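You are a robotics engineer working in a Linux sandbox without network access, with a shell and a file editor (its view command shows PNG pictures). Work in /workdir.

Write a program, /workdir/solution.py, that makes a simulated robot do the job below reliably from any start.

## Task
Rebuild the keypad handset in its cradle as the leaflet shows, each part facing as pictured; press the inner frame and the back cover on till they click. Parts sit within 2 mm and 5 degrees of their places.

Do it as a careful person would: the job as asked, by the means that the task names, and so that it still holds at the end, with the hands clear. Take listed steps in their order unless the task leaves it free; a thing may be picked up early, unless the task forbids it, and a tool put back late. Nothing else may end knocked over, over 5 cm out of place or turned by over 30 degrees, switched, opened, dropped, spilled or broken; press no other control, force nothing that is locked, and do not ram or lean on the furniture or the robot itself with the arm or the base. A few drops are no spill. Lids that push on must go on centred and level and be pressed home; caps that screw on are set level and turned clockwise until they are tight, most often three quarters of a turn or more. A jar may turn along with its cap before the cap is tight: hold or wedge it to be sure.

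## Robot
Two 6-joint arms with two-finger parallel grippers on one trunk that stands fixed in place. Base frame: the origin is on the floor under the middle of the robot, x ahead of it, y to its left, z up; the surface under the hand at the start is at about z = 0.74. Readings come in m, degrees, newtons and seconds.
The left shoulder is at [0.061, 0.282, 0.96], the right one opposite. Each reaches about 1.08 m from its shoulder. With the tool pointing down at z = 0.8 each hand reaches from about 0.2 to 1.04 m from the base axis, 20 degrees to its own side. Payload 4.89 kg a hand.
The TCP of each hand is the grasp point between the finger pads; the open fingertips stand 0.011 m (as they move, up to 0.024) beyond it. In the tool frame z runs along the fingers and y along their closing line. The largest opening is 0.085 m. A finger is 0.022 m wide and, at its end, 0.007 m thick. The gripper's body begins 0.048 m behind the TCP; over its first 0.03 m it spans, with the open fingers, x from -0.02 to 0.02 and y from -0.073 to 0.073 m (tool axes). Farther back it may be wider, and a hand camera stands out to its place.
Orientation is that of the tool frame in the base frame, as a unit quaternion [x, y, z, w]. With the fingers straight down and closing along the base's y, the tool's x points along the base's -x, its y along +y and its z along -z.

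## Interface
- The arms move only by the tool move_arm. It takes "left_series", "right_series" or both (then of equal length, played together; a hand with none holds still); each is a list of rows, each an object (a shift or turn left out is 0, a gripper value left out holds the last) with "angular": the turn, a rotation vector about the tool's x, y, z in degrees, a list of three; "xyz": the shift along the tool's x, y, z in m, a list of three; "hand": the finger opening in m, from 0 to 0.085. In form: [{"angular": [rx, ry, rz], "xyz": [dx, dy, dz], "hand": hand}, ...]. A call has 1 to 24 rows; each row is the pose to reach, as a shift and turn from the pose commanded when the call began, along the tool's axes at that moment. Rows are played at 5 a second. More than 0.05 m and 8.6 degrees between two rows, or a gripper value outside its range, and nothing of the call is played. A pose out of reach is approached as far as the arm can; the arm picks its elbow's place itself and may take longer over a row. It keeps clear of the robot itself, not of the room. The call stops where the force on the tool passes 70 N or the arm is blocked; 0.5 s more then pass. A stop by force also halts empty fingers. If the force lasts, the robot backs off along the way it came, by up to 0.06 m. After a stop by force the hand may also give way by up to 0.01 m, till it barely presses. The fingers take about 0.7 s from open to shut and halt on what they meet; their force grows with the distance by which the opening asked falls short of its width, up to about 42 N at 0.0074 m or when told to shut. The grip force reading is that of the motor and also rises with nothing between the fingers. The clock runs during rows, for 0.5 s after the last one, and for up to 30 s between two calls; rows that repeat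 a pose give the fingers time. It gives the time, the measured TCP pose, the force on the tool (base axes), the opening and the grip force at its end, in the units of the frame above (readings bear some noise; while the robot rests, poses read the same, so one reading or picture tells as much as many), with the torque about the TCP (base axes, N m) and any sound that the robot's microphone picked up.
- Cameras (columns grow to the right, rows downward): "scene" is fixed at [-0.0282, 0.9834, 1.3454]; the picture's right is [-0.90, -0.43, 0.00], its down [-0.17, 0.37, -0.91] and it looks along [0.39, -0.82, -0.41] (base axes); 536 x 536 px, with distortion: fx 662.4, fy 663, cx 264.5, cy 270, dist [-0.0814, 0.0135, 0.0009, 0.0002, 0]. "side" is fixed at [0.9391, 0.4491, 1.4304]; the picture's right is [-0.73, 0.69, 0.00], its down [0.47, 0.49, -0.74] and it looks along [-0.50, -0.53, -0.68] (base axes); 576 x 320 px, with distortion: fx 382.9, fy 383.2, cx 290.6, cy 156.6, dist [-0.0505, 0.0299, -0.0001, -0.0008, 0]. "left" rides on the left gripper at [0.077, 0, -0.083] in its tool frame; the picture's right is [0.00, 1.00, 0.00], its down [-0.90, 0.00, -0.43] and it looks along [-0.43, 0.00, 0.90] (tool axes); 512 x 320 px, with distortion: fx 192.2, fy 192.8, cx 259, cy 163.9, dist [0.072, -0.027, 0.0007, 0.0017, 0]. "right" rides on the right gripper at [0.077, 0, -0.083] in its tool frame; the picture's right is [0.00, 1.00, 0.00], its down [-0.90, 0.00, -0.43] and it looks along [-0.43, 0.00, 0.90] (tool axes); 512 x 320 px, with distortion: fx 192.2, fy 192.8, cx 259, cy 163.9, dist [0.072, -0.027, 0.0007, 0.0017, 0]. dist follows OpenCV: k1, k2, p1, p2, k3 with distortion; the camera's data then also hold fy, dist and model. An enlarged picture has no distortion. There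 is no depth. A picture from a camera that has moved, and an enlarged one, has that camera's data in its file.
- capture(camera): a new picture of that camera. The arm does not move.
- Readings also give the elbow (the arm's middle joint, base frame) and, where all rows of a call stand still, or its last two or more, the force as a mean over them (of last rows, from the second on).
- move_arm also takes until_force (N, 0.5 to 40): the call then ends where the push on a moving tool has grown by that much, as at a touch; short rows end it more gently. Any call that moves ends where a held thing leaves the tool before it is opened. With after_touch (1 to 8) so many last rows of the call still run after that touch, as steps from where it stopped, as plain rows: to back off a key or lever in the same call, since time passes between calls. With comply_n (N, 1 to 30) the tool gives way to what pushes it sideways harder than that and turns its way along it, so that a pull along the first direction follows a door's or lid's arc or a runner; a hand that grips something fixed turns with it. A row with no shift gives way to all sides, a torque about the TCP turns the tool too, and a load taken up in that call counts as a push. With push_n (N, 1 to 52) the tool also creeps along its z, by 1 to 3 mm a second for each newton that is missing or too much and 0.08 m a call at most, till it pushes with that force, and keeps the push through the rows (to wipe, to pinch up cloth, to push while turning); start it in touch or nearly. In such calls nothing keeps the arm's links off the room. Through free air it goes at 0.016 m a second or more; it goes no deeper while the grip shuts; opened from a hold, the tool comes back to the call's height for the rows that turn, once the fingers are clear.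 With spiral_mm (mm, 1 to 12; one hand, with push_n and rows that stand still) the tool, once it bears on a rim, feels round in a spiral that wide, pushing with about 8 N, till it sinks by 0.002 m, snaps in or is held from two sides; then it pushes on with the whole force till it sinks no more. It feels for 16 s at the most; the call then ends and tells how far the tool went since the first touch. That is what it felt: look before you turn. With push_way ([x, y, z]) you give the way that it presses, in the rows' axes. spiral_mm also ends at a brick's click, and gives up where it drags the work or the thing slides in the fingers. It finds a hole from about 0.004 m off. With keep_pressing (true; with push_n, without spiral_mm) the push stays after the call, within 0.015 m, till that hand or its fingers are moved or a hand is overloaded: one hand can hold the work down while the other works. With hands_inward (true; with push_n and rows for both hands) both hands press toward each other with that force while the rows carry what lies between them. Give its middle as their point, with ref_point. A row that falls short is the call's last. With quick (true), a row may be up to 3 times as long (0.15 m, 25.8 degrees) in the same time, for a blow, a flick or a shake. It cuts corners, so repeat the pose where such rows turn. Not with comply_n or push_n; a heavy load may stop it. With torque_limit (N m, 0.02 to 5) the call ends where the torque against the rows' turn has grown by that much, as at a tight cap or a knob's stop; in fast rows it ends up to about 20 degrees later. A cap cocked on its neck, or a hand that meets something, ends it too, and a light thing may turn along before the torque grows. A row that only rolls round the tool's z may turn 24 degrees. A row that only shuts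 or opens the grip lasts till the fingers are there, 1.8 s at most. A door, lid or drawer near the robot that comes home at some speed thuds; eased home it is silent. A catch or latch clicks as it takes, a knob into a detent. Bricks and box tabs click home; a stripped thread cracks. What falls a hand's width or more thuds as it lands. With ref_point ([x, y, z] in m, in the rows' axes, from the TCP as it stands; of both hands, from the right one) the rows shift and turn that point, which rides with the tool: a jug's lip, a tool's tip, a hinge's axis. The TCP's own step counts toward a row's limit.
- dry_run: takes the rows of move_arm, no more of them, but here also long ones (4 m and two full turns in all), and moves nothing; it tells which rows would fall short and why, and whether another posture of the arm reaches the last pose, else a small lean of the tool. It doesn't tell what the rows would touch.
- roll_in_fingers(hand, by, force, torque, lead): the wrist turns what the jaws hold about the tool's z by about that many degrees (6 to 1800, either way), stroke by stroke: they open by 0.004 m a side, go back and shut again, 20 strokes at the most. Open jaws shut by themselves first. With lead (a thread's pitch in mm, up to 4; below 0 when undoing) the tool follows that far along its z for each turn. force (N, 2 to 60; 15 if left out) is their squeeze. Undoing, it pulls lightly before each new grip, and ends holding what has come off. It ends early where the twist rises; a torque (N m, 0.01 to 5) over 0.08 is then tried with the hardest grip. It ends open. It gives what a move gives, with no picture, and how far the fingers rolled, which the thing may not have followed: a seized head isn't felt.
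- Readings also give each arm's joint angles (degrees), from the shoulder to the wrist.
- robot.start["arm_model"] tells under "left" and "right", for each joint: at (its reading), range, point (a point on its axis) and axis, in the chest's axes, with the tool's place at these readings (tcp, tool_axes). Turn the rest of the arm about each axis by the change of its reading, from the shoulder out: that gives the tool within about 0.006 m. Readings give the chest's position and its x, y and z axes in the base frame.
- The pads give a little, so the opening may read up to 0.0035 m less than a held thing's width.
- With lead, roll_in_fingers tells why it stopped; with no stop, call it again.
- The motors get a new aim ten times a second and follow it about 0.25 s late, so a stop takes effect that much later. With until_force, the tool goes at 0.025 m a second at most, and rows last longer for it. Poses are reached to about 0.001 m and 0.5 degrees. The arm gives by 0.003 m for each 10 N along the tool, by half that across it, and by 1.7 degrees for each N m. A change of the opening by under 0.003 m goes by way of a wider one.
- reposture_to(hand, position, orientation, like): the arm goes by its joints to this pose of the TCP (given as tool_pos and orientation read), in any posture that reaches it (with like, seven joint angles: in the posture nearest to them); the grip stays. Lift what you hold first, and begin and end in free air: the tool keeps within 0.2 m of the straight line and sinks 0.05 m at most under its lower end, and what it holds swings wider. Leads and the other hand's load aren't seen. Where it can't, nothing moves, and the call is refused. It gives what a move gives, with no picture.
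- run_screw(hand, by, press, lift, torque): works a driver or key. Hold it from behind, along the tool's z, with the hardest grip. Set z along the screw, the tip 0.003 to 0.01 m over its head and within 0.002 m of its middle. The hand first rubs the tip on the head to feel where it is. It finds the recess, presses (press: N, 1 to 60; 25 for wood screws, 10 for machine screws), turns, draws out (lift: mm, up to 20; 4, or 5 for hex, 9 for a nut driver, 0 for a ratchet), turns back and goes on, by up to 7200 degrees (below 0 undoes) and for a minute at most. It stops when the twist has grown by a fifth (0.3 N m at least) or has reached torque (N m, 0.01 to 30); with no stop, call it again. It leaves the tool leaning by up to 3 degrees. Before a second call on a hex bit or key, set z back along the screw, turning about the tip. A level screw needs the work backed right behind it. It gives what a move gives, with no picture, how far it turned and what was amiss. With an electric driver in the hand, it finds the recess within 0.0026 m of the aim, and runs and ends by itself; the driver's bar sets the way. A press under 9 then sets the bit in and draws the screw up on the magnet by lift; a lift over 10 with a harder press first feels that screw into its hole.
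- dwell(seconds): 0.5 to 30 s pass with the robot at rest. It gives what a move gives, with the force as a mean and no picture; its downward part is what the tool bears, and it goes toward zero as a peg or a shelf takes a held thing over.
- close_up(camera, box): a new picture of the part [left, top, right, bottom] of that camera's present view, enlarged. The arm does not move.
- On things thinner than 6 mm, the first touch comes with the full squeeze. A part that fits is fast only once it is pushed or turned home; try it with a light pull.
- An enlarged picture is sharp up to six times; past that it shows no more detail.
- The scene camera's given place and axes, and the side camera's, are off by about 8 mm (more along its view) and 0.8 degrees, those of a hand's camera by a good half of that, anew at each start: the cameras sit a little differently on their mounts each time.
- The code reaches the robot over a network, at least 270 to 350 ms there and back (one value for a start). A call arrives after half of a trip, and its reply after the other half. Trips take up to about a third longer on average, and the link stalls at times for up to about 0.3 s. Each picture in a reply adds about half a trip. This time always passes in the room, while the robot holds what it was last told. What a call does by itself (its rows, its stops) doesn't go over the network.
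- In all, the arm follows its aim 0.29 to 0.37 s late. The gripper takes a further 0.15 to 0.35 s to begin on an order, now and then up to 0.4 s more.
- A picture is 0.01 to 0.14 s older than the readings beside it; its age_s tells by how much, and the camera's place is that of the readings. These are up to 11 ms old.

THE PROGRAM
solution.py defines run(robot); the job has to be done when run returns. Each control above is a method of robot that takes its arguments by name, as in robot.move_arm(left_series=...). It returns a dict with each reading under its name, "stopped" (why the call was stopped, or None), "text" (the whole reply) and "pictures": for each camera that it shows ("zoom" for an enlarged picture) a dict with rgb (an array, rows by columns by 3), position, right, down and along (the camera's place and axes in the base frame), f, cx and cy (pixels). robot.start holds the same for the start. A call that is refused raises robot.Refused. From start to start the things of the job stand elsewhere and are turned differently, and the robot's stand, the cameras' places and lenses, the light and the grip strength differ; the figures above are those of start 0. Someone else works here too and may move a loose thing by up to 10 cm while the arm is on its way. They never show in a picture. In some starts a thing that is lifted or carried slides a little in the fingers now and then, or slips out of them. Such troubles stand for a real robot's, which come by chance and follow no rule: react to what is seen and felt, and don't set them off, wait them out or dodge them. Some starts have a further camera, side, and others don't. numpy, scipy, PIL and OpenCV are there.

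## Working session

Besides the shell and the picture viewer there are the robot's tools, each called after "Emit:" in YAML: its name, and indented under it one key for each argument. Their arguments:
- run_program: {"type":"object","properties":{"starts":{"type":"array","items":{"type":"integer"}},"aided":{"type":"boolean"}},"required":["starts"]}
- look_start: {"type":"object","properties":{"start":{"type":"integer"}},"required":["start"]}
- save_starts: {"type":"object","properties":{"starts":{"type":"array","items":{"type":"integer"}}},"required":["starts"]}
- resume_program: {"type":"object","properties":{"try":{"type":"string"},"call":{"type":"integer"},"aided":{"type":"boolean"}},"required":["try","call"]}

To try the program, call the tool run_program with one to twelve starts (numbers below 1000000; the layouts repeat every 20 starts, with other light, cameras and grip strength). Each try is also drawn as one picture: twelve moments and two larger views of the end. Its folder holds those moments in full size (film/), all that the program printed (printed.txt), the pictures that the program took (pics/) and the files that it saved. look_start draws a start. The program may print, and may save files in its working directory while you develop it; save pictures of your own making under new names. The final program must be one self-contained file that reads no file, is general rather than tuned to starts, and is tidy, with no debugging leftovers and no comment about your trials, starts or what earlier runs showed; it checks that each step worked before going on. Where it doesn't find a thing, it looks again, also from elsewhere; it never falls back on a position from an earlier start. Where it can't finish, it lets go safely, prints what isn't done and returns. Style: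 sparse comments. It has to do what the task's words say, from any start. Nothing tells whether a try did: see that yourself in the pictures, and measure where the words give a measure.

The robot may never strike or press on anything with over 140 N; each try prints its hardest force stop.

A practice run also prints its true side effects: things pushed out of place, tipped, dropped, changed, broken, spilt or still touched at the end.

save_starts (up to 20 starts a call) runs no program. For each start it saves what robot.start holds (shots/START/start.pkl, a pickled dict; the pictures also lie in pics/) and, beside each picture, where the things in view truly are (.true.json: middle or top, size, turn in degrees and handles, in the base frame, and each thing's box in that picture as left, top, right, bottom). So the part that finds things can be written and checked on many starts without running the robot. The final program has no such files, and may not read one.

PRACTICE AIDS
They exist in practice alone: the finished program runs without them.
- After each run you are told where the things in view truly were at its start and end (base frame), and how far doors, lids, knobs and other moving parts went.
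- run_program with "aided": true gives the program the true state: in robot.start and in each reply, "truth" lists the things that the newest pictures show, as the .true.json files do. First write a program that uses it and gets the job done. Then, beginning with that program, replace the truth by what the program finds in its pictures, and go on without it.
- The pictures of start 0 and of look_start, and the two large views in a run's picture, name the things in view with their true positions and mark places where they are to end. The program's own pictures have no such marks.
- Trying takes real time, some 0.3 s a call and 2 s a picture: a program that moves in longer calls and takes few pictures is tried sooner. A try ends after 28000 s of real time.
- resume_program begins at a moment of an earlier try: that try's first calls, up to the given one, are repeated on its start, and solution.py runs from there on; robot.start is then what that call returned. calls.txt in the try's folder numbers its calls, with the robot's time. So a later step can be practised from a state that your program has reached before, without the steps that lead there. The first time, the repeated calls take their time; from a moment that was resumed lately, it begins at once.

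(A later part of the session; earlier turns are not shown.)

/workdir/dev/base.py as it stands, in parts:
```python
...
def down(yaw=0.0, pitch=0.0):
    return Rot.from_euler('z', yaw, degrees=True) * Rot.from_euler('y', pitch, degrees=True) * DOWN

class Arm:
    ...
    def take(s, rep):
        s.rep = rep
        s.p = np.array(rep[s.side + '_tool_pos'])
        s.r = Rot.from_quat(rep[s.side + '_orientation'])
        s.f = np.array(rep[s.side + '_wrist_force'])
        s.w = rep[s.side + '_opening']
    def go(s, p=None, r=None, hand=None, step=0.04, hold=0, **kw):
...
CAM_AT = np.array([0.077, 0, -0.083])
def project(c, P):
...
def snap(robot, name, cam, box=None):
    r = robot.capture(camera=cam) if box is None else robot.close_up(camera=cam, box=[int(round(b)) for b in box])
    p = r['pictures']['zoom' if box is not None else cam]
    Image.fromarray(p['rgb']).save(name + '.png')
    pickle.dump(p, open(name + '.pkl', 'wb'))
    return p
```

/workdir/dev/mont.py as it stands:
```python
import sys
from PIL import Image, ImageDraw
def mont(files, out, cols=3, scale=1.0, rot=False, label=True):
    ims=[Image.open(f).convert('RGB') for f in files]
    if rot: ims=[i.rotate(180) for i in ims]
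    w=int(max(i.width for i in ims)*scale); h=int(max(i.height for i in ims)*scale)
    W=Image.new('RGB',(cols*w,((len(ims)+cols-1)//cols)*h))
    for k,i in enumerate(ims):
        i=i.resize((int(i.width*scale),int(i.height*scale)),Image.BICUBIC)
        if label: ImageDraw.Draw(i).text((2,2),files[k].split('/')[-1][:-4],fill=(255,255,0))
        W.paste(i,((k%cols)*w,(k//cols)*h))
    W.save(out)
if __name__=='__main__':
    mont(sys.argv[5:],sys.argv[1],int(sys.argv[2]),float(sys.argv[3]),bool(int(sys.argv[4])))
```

View /workdir/pics/a.png

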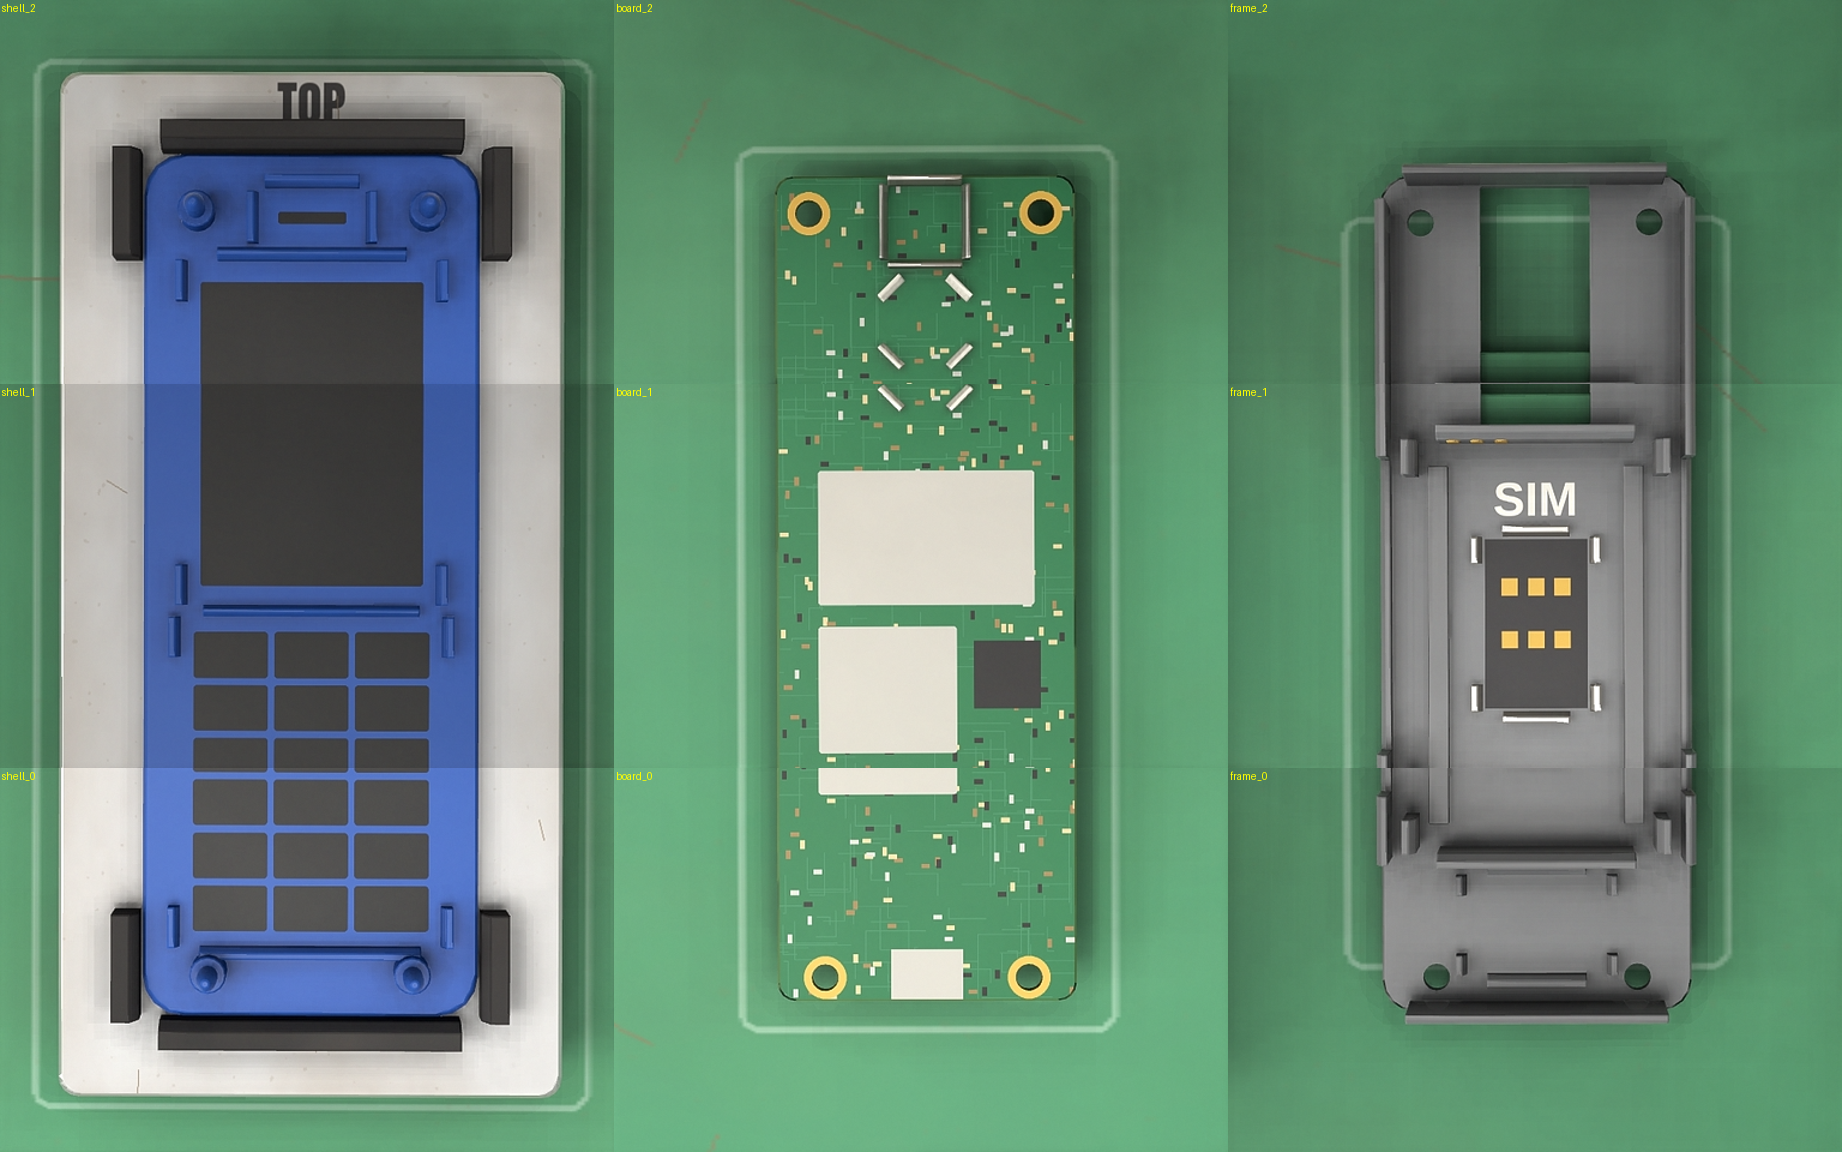

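View /workdir/pics/b.png

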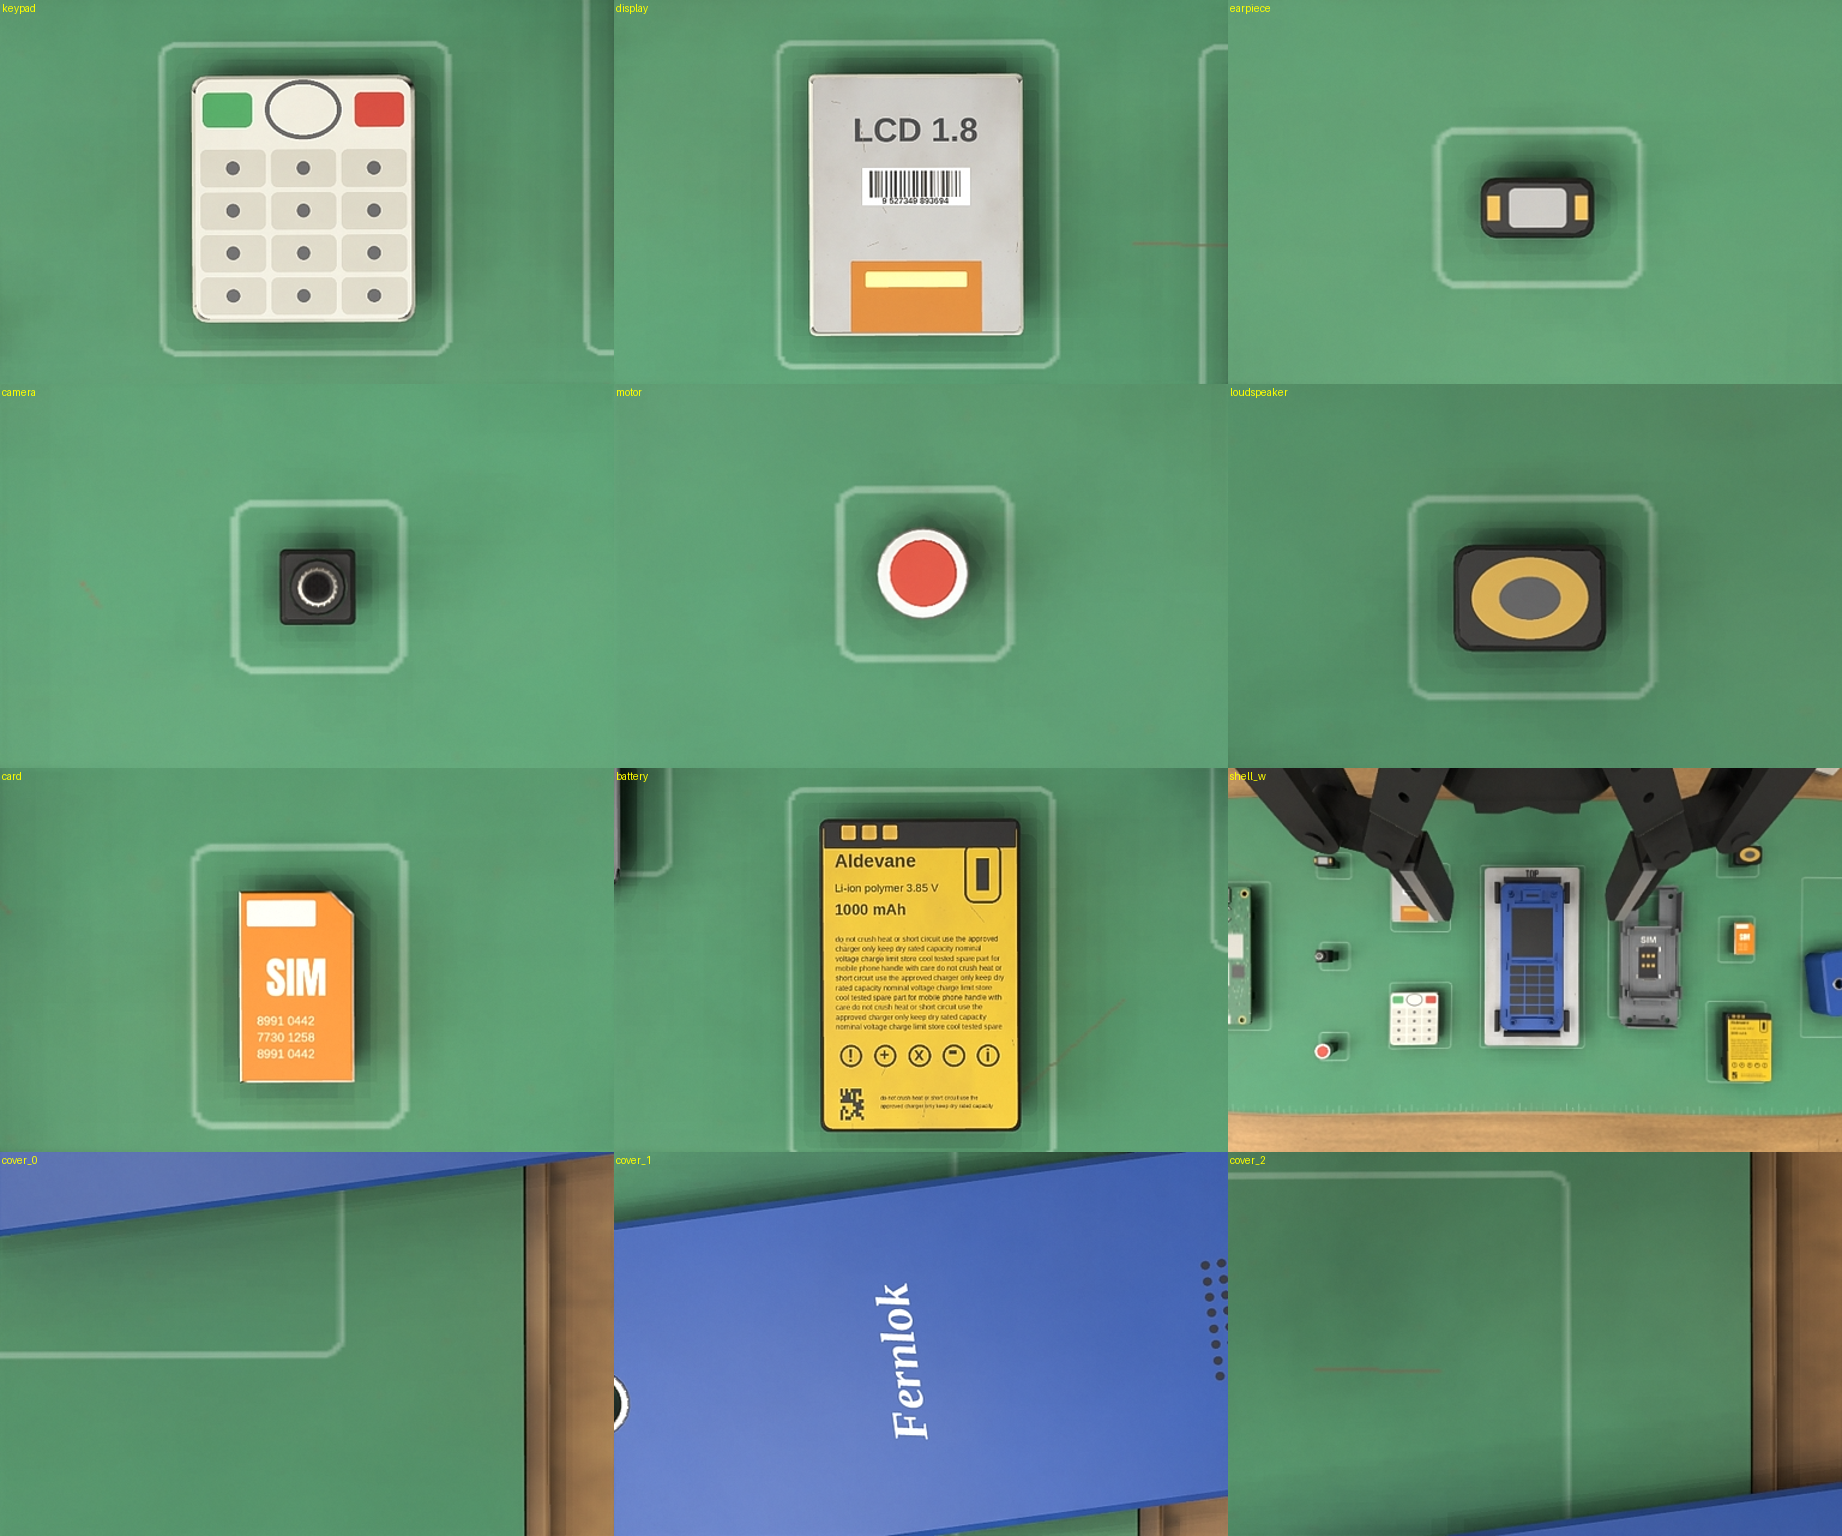

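```bash
cd /workdir; cat dev/base.py > solution.py; cat >> solution.py <<'EOF'

def run(robot):
    np.set_printoptions(precision=2, suppress=True, linewidth=200)
    L = Arm(robot, 'left'); R = Arm(robot, 'right')
    R.go([0.42, -0.45, 1.05])
    def rep(tag):
        print(f"{tag:12s} t={L.rep['time']:.1f} err", (L.p - L.cp) * 1000, 'rot', (L.r * L.cr.inv()).as_rotvec(degrees=True), 'f', L.f, 'w', L.w, L.rep['left_finger_force'], L.rep['stopped'])
    L.go([0.413, 0.05, 0.85], down()); rep('arrive')
    for i in range(3):
        L.take(robot.dwell(seconds=0.5)); rep('dwell')
    for ax in range(3):
        for d in (0.3, 0.3, 0.3, 0.3, 1, 1, -0.3, -0.3, -0.3, -0.3, -1, -1, 5, -5):
            v = np.zeros(3); v[ax] = d / 1000
            p0 = L.p.copy()
            L.go(L.cp + v); rep(f'ax{ax} {d} ' + str((L.p - p0) * 1000))
    L.take(robot.dwell(seconds=2)); rep('dwell')
    L.go([0.33, 0.09, 0.85]); rep('mat')
    L.go([0.32, 0.29, 0.85]); rep('mat')
    for w in (0.0, 0.01, 0.02, 0.035, 0.05, 0.06):
        L.go([0.32, 0.29, 0.78], hand=w, hold=3); rep('above')
        r = L.go([0.32, 0.29, 0.75], until_force=2, step=0.002); print(L.p); rep(f'touch {w}')
        if w == 0: print(r['text'])
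        L.take(robot.dwell(seconds=0.6)); print(L.p); rep('dwell')
EOF
```

```text
(no output)
```

Emit:
run_program:
  starts: [1]

```text
start 1: the program ran to its end; ended at 103 s after 68 calls; force stops 0; side effects: keypad board is still touched; picture: runs/004_start1/film.png
truly, at the start (base frame, m): white keypad middle [0.363, 0.145, 0.756], turned -90.0 degrees; silver display middle [0.463, 0.145, 0.756], turned -90.0 degrees; small black earpiece middle [0.488, 0.215, 0.756], turned -90.0 degrees; green main board middle [0.413, 0.295, 0.756], turned -90.0 degrees; square phone camera middle [0.413, 0.215, 0.758], turned -90.0 degrees; round vibration motor middle [0.338, 0.215, 0.757], turned -90.0 degrees; gold loudspeaker middle [0.493, -0.12, 0.757], turned -90.0 degrees; orange sim card middle [0.428, -0.12, 0.755], turned -90.0 degrees; yellow battery middle [0.343, -0.12, 0.758], turned -90.0 degrees; grey inner frame middle [0.413, -0.045, 0.759], turned -90.0 degrees; blue back cover middle [0.399, -0.234, 0.755], turned 8.0 degrees; keypad phone leaflet middle [0.706, -0.022, 0.873], turned -103.0 degrees; blue front shell middle [0.413, 0.05, 0.767], turned -90.0 degrees; aluminium cradle middle [0.413, 0.05, 0.757], turned -90.0 degrees; green work board middle [0.413, 0.05, 0.747], turned -90.0 degrees
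truly, at the end (base frame, m): white keypad middle [0.363, 0.145, 0.756], turned -90.0 degrees; silver display middle [0.463, 0.145, 0.756], turned -90.0 degrees; small black earpiece middle [0.488, 0.215, 0.756], turned -90.0 degrees; green main board middle [0.413, 0.295, 0.756], turned -90.0 degrees; square phone camera middle [0.413, 0.215, 0.758], turned -90.0 degrees; round vibration motor middle [0.338, 0.215, 0.757], turned -90.0 degrees; gold loudspeaker middle [0.493, -0.12, 0.757], turned -90.0 degrees; orange sim card middle [0.428, -0.12, 0.755], turned -90.0 degrees; yellow battery middle [0.343, -0.12, 0.758], turned -90.0 degrees; grey inner frame middle [0.413, -0.045, 0.759], turned -90.0 degrees; blue back cover middle [0.399, -0.234, 0.755], turned 7.0 degrees; blue front shell middle [0.413, 0.05, 0.767], turned -90.0 degrees; aluminium cradle middle [0.413, 0.05, 0.757], turned -90.0 degrees; green work board middle [0.413, 0.05, 0.747], turned -90.0 degrees
pose now lies on the row's line, as far along as the tool got
[0.32 0.29 0.77]
dwell        t=73.6 err [ 0.5  0.  -0.5] rot [ 0.   -0.23  0.  ] f [0.3 0.7 0.6] w 0.0002 23.6 None
above        t=75.5 err [ 0.2 -0.2 -0.6] rot [ 0.   -0.23  0.  ] f [ 0.1 -0.2  0.3] w 0.0101 0.1 None
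[0.32 0.29 0.77]
touch 0.01   t=77.6 err [0. 0. 0.] rot [0. 0. 0.] f [-0.5 -0.1  0.2] w 0.0101 0.0 stopped in row 6 (left hand): the force on the tool changed by as much as was asked; the commanded pose now lies on the row's line, as far along as the tool got
[0.32 0.29 0.77]
dwell        t=79.5 err [ 0.   0.  -0.2] rot [ 0.   -0.11  0.  ] f [ 0.3 -0.5  0.2] w 0.0101 0.0 None
above        t=81.4 err [ 0.1 -0.8 -0.2] rot [ 0.   -0.11  0.  ] f [ 0.1 -0.6 -0.8] w 0.0197 0.1 None
[0.32 0.29 0.77]
touch 0.02   t=83.5 err [0. 0. 0.] rot [0. 0. 0.] f [-0.1  0.  -0.2] w 0.0197 0.0 stopped in row 6 (left hand): the force on the tool changed by as much as was asked; the commanded pose now lies on the row's line, as far along as the tool got
[0.32 0.29 0.77]
dwell        t=85.0 err [0.  0.1 0. ] rot [0. 0. 0.] f [ 0.1  0.8 -0.3] w 0.0197 0.1 None
above        t=86.9 err [-0.7  0.1 -0.2] rot [0. 0. 0.] f [0.4 0.  0.2] w 0.0345 0.0 None
[0.32 0.29 0.77]
touch 0.035  t=89.3 err [0. 0. 0.] rot [0. 0. 0.] f [ 0.1 -0.3 -0.3] w 0.0345 0.0 stopped in row 7 (left hand): the force on the tool changed by as much as was asked; the commanded pose now lies on the row's line, as far along as the tool got
[0.32 0.29 0.77]
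dwell        t=90.8 err [0. 0. 0.] rot [0. 0. 0.] f [-0.2  0.6  0.7] w 0.0345 0.0 None
above        t=92.5 err [-0.5  0.1  0.2] rot [0. 0. 0.] f [-0.8 -0.7 -0.9] w 0.0498 0.1 None
[0.32 0.29 0.77]
touch 0.05   t=94.9 err [0. 0. 0.] rot [0. 0. 0.] f [ 0.4 -0.3  0.3] w 0.0498 0.0 stopped in row 8 (left hand): the force on the tool changed by as much as was asked; the commanded pose now lies on the row's line, as far along as the tool got
[0.32 0.29 0.77]
dwell        t=96.4 err [-0.7  0.8 -0.1] rot [0. 0. 0.] f [-0.9  0.2  0.7] w 0.0498 0.0 None
above        t=98.3 err [-0.9  0.1  0.2] rot [0. 0. 0.] f [-0.5 -0.2  0.4] w 0.06 0.1 None
[0.32 0.29 0.77]
touch 0.06   t=101.1 err [0. 0. 0.] rot [0. 0. 0.] f [-0.7 -0.1 -0.9] w 0.06 0.0 stopped in row 10 (left hand): the force on the tool changed by as much as was asked; the commanded pose now lies on the row's line, as far along as the tool got
[0.32 0.29 0.77]
dwell        t=102.6 err [0. 0. 0.] rot [0. 0. 0.] f [ 0.3 -0.6  1. ] w 0.06 0.2 None
```

```bash
cd /workdir; cat runs/004_start1/printed.txt
```

```text
arrive       t=5.2 err [-1.2  1.  -0.2] rot [0.11 0.   0.  ] f [ 0.6 -0.1 -0.1] w 0.0853 0.1 None
dwell        t=6.6 err [-1.1  1.2 -0.5] rot [0. 0. 0.] f [-0.5 -0.8  0.3] w 0.0853 0.0 None
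dwell        t=7.9 err [-1.1  1.2 -0.5] rot [0. 0. 0.] f [0.8 0.3 0.8] w 0.0853 0.0 None
dwell        t=9.3 err [-1.1  1.2 -0.5] rot [0. 0. 0.] f [0.6 0.2 1.4] w 0.0853 0.0 None
ax0 0.3 [ 1.3 -0.2  0.2] t=10.6 err [-0.1  1.  -0.3] rot [0. 0. 0.] f [-0.4  0.5  0.5] w 0.0853 0.1 None
ax0 0.3 [-0.2  0.   0.1] t=11.8 err [-0.6  1.  -0.2] rot [0. 0. 0.] f [-0.5  0.4  0.4] w 0.0853 0.0 None
ax0 0.3 [1.3 0.  0.8] t=13.0 err [0.4 1.  0.6] rot [0. 0. 0.] f [ 0.2  0.6 -0.2] w 0.0853 0.1 None
ax0 0.3 [-0.2  0.  -0.1] t=14.3 err [-0.1  1.   0.5] rot [0. 0. 0.] f [-0.2 -0.2  1. ] w 0.0853 0.1 None
ax0 1 [ 1.4 -0.4 -0.1] t=15.5 err [0.3 0.6 0.4] rot [0. 0. 0.] f [ 0.3 -0.5  0.9] w 0.0853 0.1 None
ax0 1 [0.  0.  0.1] t=16.7 err [-0.7  0.6  0.5] rot [0. 0. 0.] f [ 0.1  0.6 -0.1] w 0.0853 0.1 None
ax0 -0.3 [0. 0. 0.] t=17.9 err [-0.4  0.6  0.5] rot [0. 0. 0.] f [-0.3  0.4  0.1] w 0.0853 0.0 None
ax0 -0.3 [0. 0. 0.] t=19.2 err [-0.1  0.6  0.5] rot [0. 0. 0.] f [-1.   0.5 -0.6] w 0.0853 0.0 None
ax0 -0.3 [-0.4 -1.2 -0.3] t=20.4 err [-0.2 -0.6  0.2] rot [0. 0. 0.] f [-0.8 -0.1  0.5] w 0.0853 0.0 None
ax0 -0.3 [0.1 0.1 0.1] t=21.6 err [ 0.2 -0.5  0.3] rot [0. 0. 0.] f [-0.7 -0.3  0. ] w 0.0853 0.1 None
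ax0 -1 [-1.5  0.2  0.2] t=22.8 err [-0.3 -0.3  0.5] rot [0. 0. 0.] f [ 0.2  0.4 -0.8] w 0.0853 0.0 None
ax0 -1 [-0.7 -0.7  0.1] t=24.0 err [ 0.  -1.   0.6] rot [0. 0. 0.] f [0.2 0.5 0.3] w 0.0853 0.0 None
ax0 5 [ 4.5  1.2 -0.3] t=25.2 err [-0.5  0.2  0.3] rot [0. 0. 0.] f [ 0.5 -0.2  0.1] w 0.0853 0.0 None
ax0 -5 [-5.1 -0.8 -0.4] t=26.4 err [-0.6 -0.6 -0.1] rot [0. 0. 0.] f [ 0.1 -0.3  0.8] w 0.0853 0.1 None
ax1 0.3 [0.9 0.9 0. ] t=27.6 err [ 0.3 -0.  -0.1] rot [0. 0. 0.] f [-0.1  0.5 -0.2] w 0.0853 0.0 None
ax1 0.3 [0. 0. 0.] t=28.8 err [ 0.3 -0.3 -0.1] rot [0. 0. 0.] f [ 0.5 -0.1  0.1] w 0.0853 0.0 None
ax1 0.3 [0. 0. 0.] t=29.9 err [ 0.3 -0.6 -0.1] rot [0. 0. 0.] f [-0.2 -0.3  0.3] w 0.0853 0.0 None
ax1 0.3 [0.2 1.4 0.2] t=31.3 err [0.5 0.5 0.1] rot [0. 0. 0.] f [-0.3  0.   0.4] w 0.0853 0.1 None
ax1 1 [ 0.  -0.3  0. ] t=32.5 err [ 0.5 -0.8  0.1] rot [0. 0. 0.] f [ 0.  -0.1  0.3] w 0.0853 0.1 None
ax1 1 [-0.5  1.8  0. ] t=33.8 err [ 0.  -0.   0.1] rot [0. 0. 0.] f [-0.6  0.5  0.8] w 0.0853 0.1 None
ax1 -0.3 [ 0.5 -0.7  0.1] t=35.1 err [ 0.5 -0.4  0.2] rot [0. 0. 0.] f [-0.4 -1.   0.2] w 0.0853 0.1 None
ax1 -0.3 [0. 0. 0.] t=36.3 err [ 0.5 -0.1  0.2] rot [0. 0. 0.] f [-0.3  0.2 -0.6] w 0.0853 0.0 None
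ax1 -0.3 [0. 0. 0.] t=37.6 err [0.5 0.2 0.2] rot [0. 0. 0.] f [0.4 0.2 0.7] w 0.0853 0.1 None
ax1 -0.3 [-0.8 -0.9 -0.1] t=38.8 err [-0.3 -0.4  0.1] rot [0. 0. 0.] f [-0.4 -0.2 -0.3] w 0.0853 0.1 None
ax1 -1 [ 0.5 -0.5  0. ] t=40.0 err [0.2 0.1 0.1] rot [0. 0. 0.] f [-0.8 -0.8  0.5] w 0.0853 0.2 None
ax1 -1 [-0.2 -1.6 -0.1] t=41.2 err [ 0.  -0.5  0. ] rot [0. 0. 0.] f [0.1 0.9 0.1] w 0.0853 0.1 None
ax1 5 [0.  5.5 0. ] t=42.4 err [ 0. -0.  0.] rot [0. 0. 0.] f [-1.4  0.8  0.2] w 0.0853 0.0 None
ax1 -5 [-0.1 -5.2  0.1] t=43.5 err [-0.1 -0.2  0.1] rot [0. 0. 0.] f [ 1.1 -0.4 -0.3] w 0.0853 0.0 None
ax2 0.3 [0.  0.  0.1] t=44.7 err [-0.1 -0.2 -0.1] rot [0. 0. 0.] f [ 0.5  0.2 -0.1] w 0.0853 0.0 None
ax2 0.3 [0. 0. 0.] t=45.9 err [-0.1 -0.2 -0.4] rot [0. 0. 0.] f [ 0.5 -0.5 -0.5] w 0.0853 0.2 None
ax2 0.3 [0.1 0.1 1.1] t=47.1 err [ 0.  -0.1  0.4] rot [0. 0. 0.] f [-1.2  0.4  1.2] w 0.0853 0.1 None
ax2 0.3 [0. 0. 0.] t=48.4 err [ 0.  -0.1  0.1] rot [0. 0. 0.] f [-0.5 -0.6  0.9] w 0.0853 0.1 None
ax2 1 [ 0.9  0.6 -0.1] t=49.6 err [ 0.9  0.5 -1. ] rot [0. 0. 0.] f [ 0.7  0.4 -0.1] w 0.0853 0.1 None
ax2 1 [ 0.  -0.3  2.1] t=50.8 err [0.9 0.2 0.1] rot [0. 0. 0.] f [-0.3  0.2 -0.8] w 0.0853 0.0 None
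ax2 -0.3 [ 0.   0.  -0.1] t=52.0 err [0.9 0.2 0.3] rot [0. 0. 0.] f [ 0.3 -0.1  0.3] w 0.0853 0.0 None
ax2 -0.3 [-1.  -0.5 -1.3] t=53.3 err [-0.1 -0.3 -0.7] rot [0. 0. 0.] f [-0.5  0.3 -0.3] w 0.0853 0.0 None
ax2 -0.3 [0.  0.1 0. ] t=54.5 err [-0.1 -0.2 -0.4] rot [0. 0. 0.] f [-0.7  0.8  0.2] w 0.0853 0.1 None
ax2 -0.3 [0. 0. 0.] t=55.7 err [-0.1 -0.2 -0.1] rot [0. 0. 0.] f [ 0.7  0.2 -0.7] w 0.0853 0.0 None
ax2 -1 [-0.5  0.8 -0.9] t=56.9 err [-0.6  0.6  0. ] rot [0. 0. 0.] f [-0.5 -0.1  0.5] w 0.0853 0.0 None
ax2 -1 [ 0.6 -0.9 -1. ] t=58.1 err [ 0.  -0.3  0. ] rot [0. 0. 0.] f [-0.1 -0.1 -0.6] w 0.0853 0.0 None
ax2 5 [-0.5  0.5  5.1] t=59.3 err [-0.5  0.2  0.1] rot [0. 0. 0.] f [ 0.2 -0.3 -0.5] w 0.0853 0.0 None
ax2 -5 [ 0.  -0.1 -5.4] t=60.5 err [-0.5  0.1 -0.3] rot [0. 0. 0.] f [ 0.5 -0.2  0. ] w 0.0853 0.1 None
dwell        t=63.3 err [-0.5  0.1 -0.1] rot [0. 0. 0.] f [-0.5 -0.1 -0.9] w 0.0853 0.0 None
mat          t=65.1 err [ 0.1  1.4 -0.3] rot [-0.11 -0.11  0.  ] f [ 0.2 -0.5  0.3] w 0.0853 0.1 None
mat          t=67.2 err [-2.5  3.5  0.7] rot [-0.34  0.    0.  ] f [-0.1 -0.2  0.5] w 0.0853 0.1 None
above        t=69.9 err [-1.4  2.5 -0.2] rot [0. 0. 0.] f [ 0.3 -0.8 -0.6] w 0.0002 26.5 None
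[0.32 0.29 0.77]
touch 0.0    t=72.1 err [0. 0. 0.] rot [0. 0. 0.] f [-0.9  0.1 -0.2] w 0.0002 26.3 stopped in row 7 (left hand): the force on the tool changed by as much as was asked; the commanded pose now lies on the row's line, as far along as the tool got
time: 72.1
left_tool_pos: [0.3196, 0.2907, 0.7725]
left_orientation: [0.0, 1.0, 0.0, -0.002]
left_wrist_force: [-0.9, 0.1, -0.2]
left_wrist_torque: [0.0, -0.09, 0.01]
left_opening: 0.0002
left_finger_force: 26.3
left_joint angles: [-1.1, 3.5, 0.0, 156.9, 160.2, 90.0, -1.1]
left_elbow: [0.09, 0.4112, 1.3869]
right_tool_pos: [0.4191, -0.4499, 1.0505]
right_orientation: [0.0, 1.0, 0.001, 0.0]
right_wrist_force: [0.7, -0.4, 0.1]
right_wrist_torque: [-0.03, 0.08, 0.01]
right_opening: 0.0852
right_finger_force: 0.0
right_joint angles: [-26.6, -21.0, 0.0, 120.4, 99.3, 90.0, -26.6]
right_elbow: [-0.0736, -0.3461, 1.3582]
left joints allow a turn about the tool's z of: [170.0, -170.0]
chest position: [0.0002, -0.0002, 0.9601]
chest axes: [[1.0, 0.0, -0.0003], [0.0, 1.0, 0.0], [0.0003, 0.0, 1.0]]
stopped in row 7 (left hand): the force on the tool changed by as much as was asked; the commanded pose now lies on the row's line, as far along as the tool got
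[0.32 0.29 0.77]
dwell        t=73.6 err [ 0.5  0.  -0.5] rot [ 0.   -0.23  0.  ] f [0.3 0.7 0.6] w 0.0002 23.6 None
above        t=75.5 err [ 0.2 -0.2 -0.6] rot [ 0.   -0.23  0.  ] f [ 0.1 -0.2  0.3] w 0.0101 0.1 None
[0.32 0.29 0.77]
touch 0.01   t=77.6 err [0. 0. 0.] rot [0. 0. 0.] f [-0.5 -0.1  0.2] w 0.0101 0.0 stopped in row 6 (left hand): the force on the tool changed by as much as was asked; the commanded pose now lies on the row's line, as far along as the tool got
[0.32 0.29 0.77]
dwell        t=79.5 err [ 0.   0.  -0.2] rot [ 0.   -0.11  0.  ] f [ 0.3 -0.5  0.2] w 0.0101 0.0 None
above        t=81.4 err [ 0.1 -0.8 -0.2] rot [ 0.   -0.11  0.  ] f [ 0.1 -0.6 -0.8] w 0.0197 0.1 None
[0.32 0.29 0.77]
touch 0.02   t=83.5 err [0. 0. 0.] rot [0. 0. 0.] f [-0.1  0.  -0.2] w 0.0197 0.0 stopped in row 6 (left hand): the force on the tool changed by as much as was asked; the commanded pose now lies on the row's line, as far along as the tool got
[0.32 0.29 0.77]
dwell        t=85.0 err [0.  0.1 0. ] rot [0. 0. 0.] f [ 0.1  0.8 -0.3] w 0.0197 0.1 None
above        t=86.9 err [-0.7  0.1 -0.2] rot [0. 0. 0.] f [0.4 0.  0.2] w 0.0345 0.0 None
[0.32 0.29 0.77]
touch 0.035  t=89.3 err [0. 0. 0.] rot [0. 0. 0.] f [ 0.1 -0.3 -0.3] w 0.0345 0.0 stopped in row 7 (left hand): the force on the tool changed by as much as was asked; the commanded pose now lies on the row's line, as far along as the tool got
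[0.32 0.29 0.77]
dwell        t=90.8 err [0. 0. 0.] rot [0. 0. 0.] f [-0.2  0.6  0.7] w 0.0345 0.0 None
above        t=92.5 err [-0.5  0.1  0.2] rot [0. 0. 0.] f [-0.8 -0.7 -0.9] w 0.0498 0.1 None
[0.32 0.29 0.77]
touch 0.05   t=94.9 err [0. 0. 0.] rot [0. 0. 0.] f [ 0.4 -0.3  0.3] w 0.0498 0.0 stopped in row 8 (left hand): the force on the tool changed by as much as was asked; the commanded pose now lies on the row's line, as far along as the tool got
[0.32 0.29 0.77]
dwell        t=96.4 err [-0.7  0.8 -0.1] rot [0. 0. 0.] f [-0.9  0.2  0.7] w 0.0498 0.0 None
above        t=98.3 err [-0.9  0.1  0.2] rot [0. 0. 0.] f [-0.5 -0.2  0.4] w 0.06 0.1 None
[0.32 0.29 0.77]
touch 0.06   t=101.1 err [0. 0. 0.] rot [0. 0. 0.] f [-0.7 -0.1 -0.9] w 0.06 0.0 stopped in row 10 (left hand): the force on the tool changed by as much as was asked; the commanded pose now lies on the row's line, as far along as the tool got
[0.32 0.29 0.77]
dwell        t=102.6 err [0. 0. 0.] rot [0. 0. 0.] f [ 0.3 -0.6  1. ] w 0.06 0.2 None
```

```bash
cd /workdir; cat >> dev/base.py <<'EOF'

LOG = open('log.txt', 'w')
def log(*a):
    print(*a, file=LOG, flush=True)

def view(A, target, yaw, off, dist=0.17):
    r = down(yaw, 25.4 - off)
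    along = r.apply([-0.43, 0, 0.903])
    p = np.array(target) - along * dist - r.apply(CAM_AT)
    A.go(p, r, hold=2)

def zoom_at(robot, A, name, P, half=43):
    c = dict(robot.start['pictures'][A.side])
    c['position'] = A.p + A.r.apply(CAM_AT)
    c['right'], c['down'], c['along'] = A.r.apply([[0, 1, 0], [-0.903, 0, -0.43], [-0.43, 0, 0.903]])
    u, v = project(c, P)[0]
    p = snap(robot, name, A.side, [u - half, v - half * 0.625, u + half, v + half * 0.625])
    A.take(robot.dwell(seconds=0.5))
    p['tool'] = (A.p, A.r.as_quat())
    pickle.dump(p, open(name + '.pkl', 'wb'))
    return p
EOF
cat dev/base.py > solution.py; cat >> solution.py <<'EOF'

def run(robot):
    L = Arm(robot, 'left'); R = Arm(robot, 'right')
    T = {t['name'].split()[-1] if 'work' not in t['name'] else 'mat': np.array(t['centre']) for t in robot.start['truth']}
    R.go([0.42, -0.45, 1.05])
    for k in ['shell', 'board', 'frame']:
        c = T[k]
        for yaw, off in ((0, 0), (0, 55), (-90, 55), (-90, 0), (90, 25)):
            L.go(L.cp * [1, 1, 0] + [0, 0, 0.87])
            view(L, c, yaw, off)
            log(k, yaw, off, L.p - L.cp, L.rep['stopped'])
            zoom_at(robot, L, f'{k}_{yaw}_{off}_w', c, 130 if yaw == 0 else 85)
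            if off == 55 or (yaw, off) == (-90, 0):
                for i, dx in enumerate((-0.033, 0.033)):
                    zoom_at(robot, L, f'{k}_{yaw}_{off}_{i}', c + [dx, 0, 0])
    for k in ['earpiece', 'camera', 'motor', 'display', 'keypad', 'card', 'loudspeaker', 'battery', 'cover']:
        L.go(L.cp * [1, 1, 0] + [0, 0, 0.87])
        view(L, T[k], -90, 65, 0.2)
        log(k, L.p - L.cp, L.rep['stopped'])
        zoom_at(robot, L, k, T[k])
    L.go(L.cp * [1, 1, 0] + [0, 0, 0.87])
EOF
```

```text
(no output)
```

Emit:
run_program:
  starts: [0]
  aided: true

```text
start 0: the program ran to its end; ended at 201 s after 138 calls; force stops 0; side effects: none; picture: runs/005_start0/film.png
truly, at the start (base frame, m): white keypad middle [0.463, 0.145, 0.756], turned -90.0 degrees; silver display middle [0.563, 0.145, 0.756], turned -90.0 degrees; small black earpiece middle [0.588, 0.215, 0.756], turned -90.0 degrees; green main board middle [0.513, 0.295, 0.756], turned -90.0 degrees; square phone camera middle [0.513, 0.215, 0.758], turned -90.0 degrees; round vibration motor middle [0.438, 0.215, 0.757], turned -90.0 degrees; gold loudspeaker middle [0.593, -0.12, 0.757], turned -90.0 degrees; orange sim card middle [0.528, -0.12, 0.755], turned -90.0 degrees; yellow battery middle [0.443, -0.12, 0.758], turned -90.0 degrees; grey inner frame middle [0.513, -0.045, 0.759], turned -90.0 degrees; blue back cover middle [0.537, -0.291, 0.753], turned -26.0 degrees; blue front shell middle [0.513, 0.05, 0.767], turned -90.0 degrees; aluminium cradle middle [0.513, 0.05, 0.757], turned -90.0 degrees; green work board middle [0.513, 0.05, 0.747], turned -90.0 degrees; keypad phone leaflet middle [0.803, -0.01, 0.873], turned -85.0 degrees
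truly, at the end (base frame, m): white keypad middle [0.463, 0.145, 0.756], turned -90.0 degrees; silver display middle [0.563, 0.145, 0.756], turned -90.0 degrees; small black earpiece middle [0.588, 0.215, 0.756], turned -90.0 degrees; green main board middle [0.513, 0.295, 0.756], turned -90.0 degrees; square phone camera middle [0.513, 0.215, 0.758], turned -90.0 degrees; round vibration motor middle [0.438, 0.215, 0.757], turned -90.0 degrees; gold loudspeaker middle [0.593, -0.12, 0.757], turned -90.0 degrees; orange sim card middle [0.528, -0.12, 0.755], turned -90.0 degrees; yellow battery middle [0.443, -0.12, 0.758], turned -90.0 degrees; grey inner frame middle [0.513, -0.045, 0.759], turned -90.0 degrees; blue back cover middle [0.537, -0.291, 0.753], turned -26.0 degrees; blue front shell middle [0.513, 0.05, 0.767], turned -90.0 degrees; aluminium cradle middle [0.513, 0.05, 0.757], turned -90.0 degrees; green work board middle [0.513, 0.05, 0.747], turned -90.0 degrees; keypad phone leaflet middle [0.803, -0.01, 0.873], turned -85.0 degrees
```

```bash
cd /workdir/runs/005_start0; cat log.txt; python3 ../../dev/mont.py ../../pics/a.png 2 1.7 1 shell_-90_55_1.png shell_-90_55_0.png board_-90_55_1.png board_-90_55_0.png frame_-90_55_1.png frame_-90_55_0.png;  python3 ../../dev/mont.py ../../pics/b.png 3 1.1 1 earpiece.png camera.png motor.png display.png keypad.png card.png loudspeaker.png battery.png cover.png
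```

```text
shell 0 0 [ 0.00103278  0.0009     -0.00312132] None
shell 0 55 [ 3.36810788e-04 -2.00000000e-04 -3.44607591e-05] None
shell -90 55 [-1.50000000e-03 -3.68107878e-05  1.65539241e-04] None
shell -90 0 [-1.00000000e-04  5.67223898e-04  1.57867552e-03] None
shell 90 25 [-2.00000000e-04 -6.92153623e-04  1.89451941e-05] None
board 0 0 [-0.00036722  0.001      -0.00082132] None
board 0 55 [ 3.68107878e-05  1.80000000e-03 -8.34460759e-04] None
board -90 55 [-0.0009     -0.00073681  0.00026554] None
board -90 0 [-0.0018      0.00086722  0.00177868] None
board 90 25 [-1.00000000e-04 -9.21536234e-05 -5.81054806e-04] None
frame 0 0 [ 0.00213278 -0.0008      0.00097868] None
frame 0 55 [0.00173681 0.0009     0.00026554] None
frame -90 55 [-4.00000000e-04 -3.68107878e-05  8.65539241e-04] None
frame -90 0 [-3.00000000e-04  6.72238984e-05 -3.21324480e-04] None
frame 90 25 [ 0.0006     -0.00069215 -0.00038105] None
earpiece [-0.0016     -0.0015472  -0.00106528] None
camera [-0.0003     -0.0010472  -0.00246528] None
motor [-0.0009     -0.0035472  -0.00056528] None
display [-0.0008     -0.0011472  -0.00256528] None
keypad [-0.0015      0.0007528   0.00073472] None
card [-0.003      -0.0019472  -0.00046528] None
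loudspeaker [-0.0032      0.0030528  -0.00156528] None
battery [-0.0009     -0.0017472  -0.00096528] None
cover [ 0.0005     -0.0004472   0.00073472] None
```

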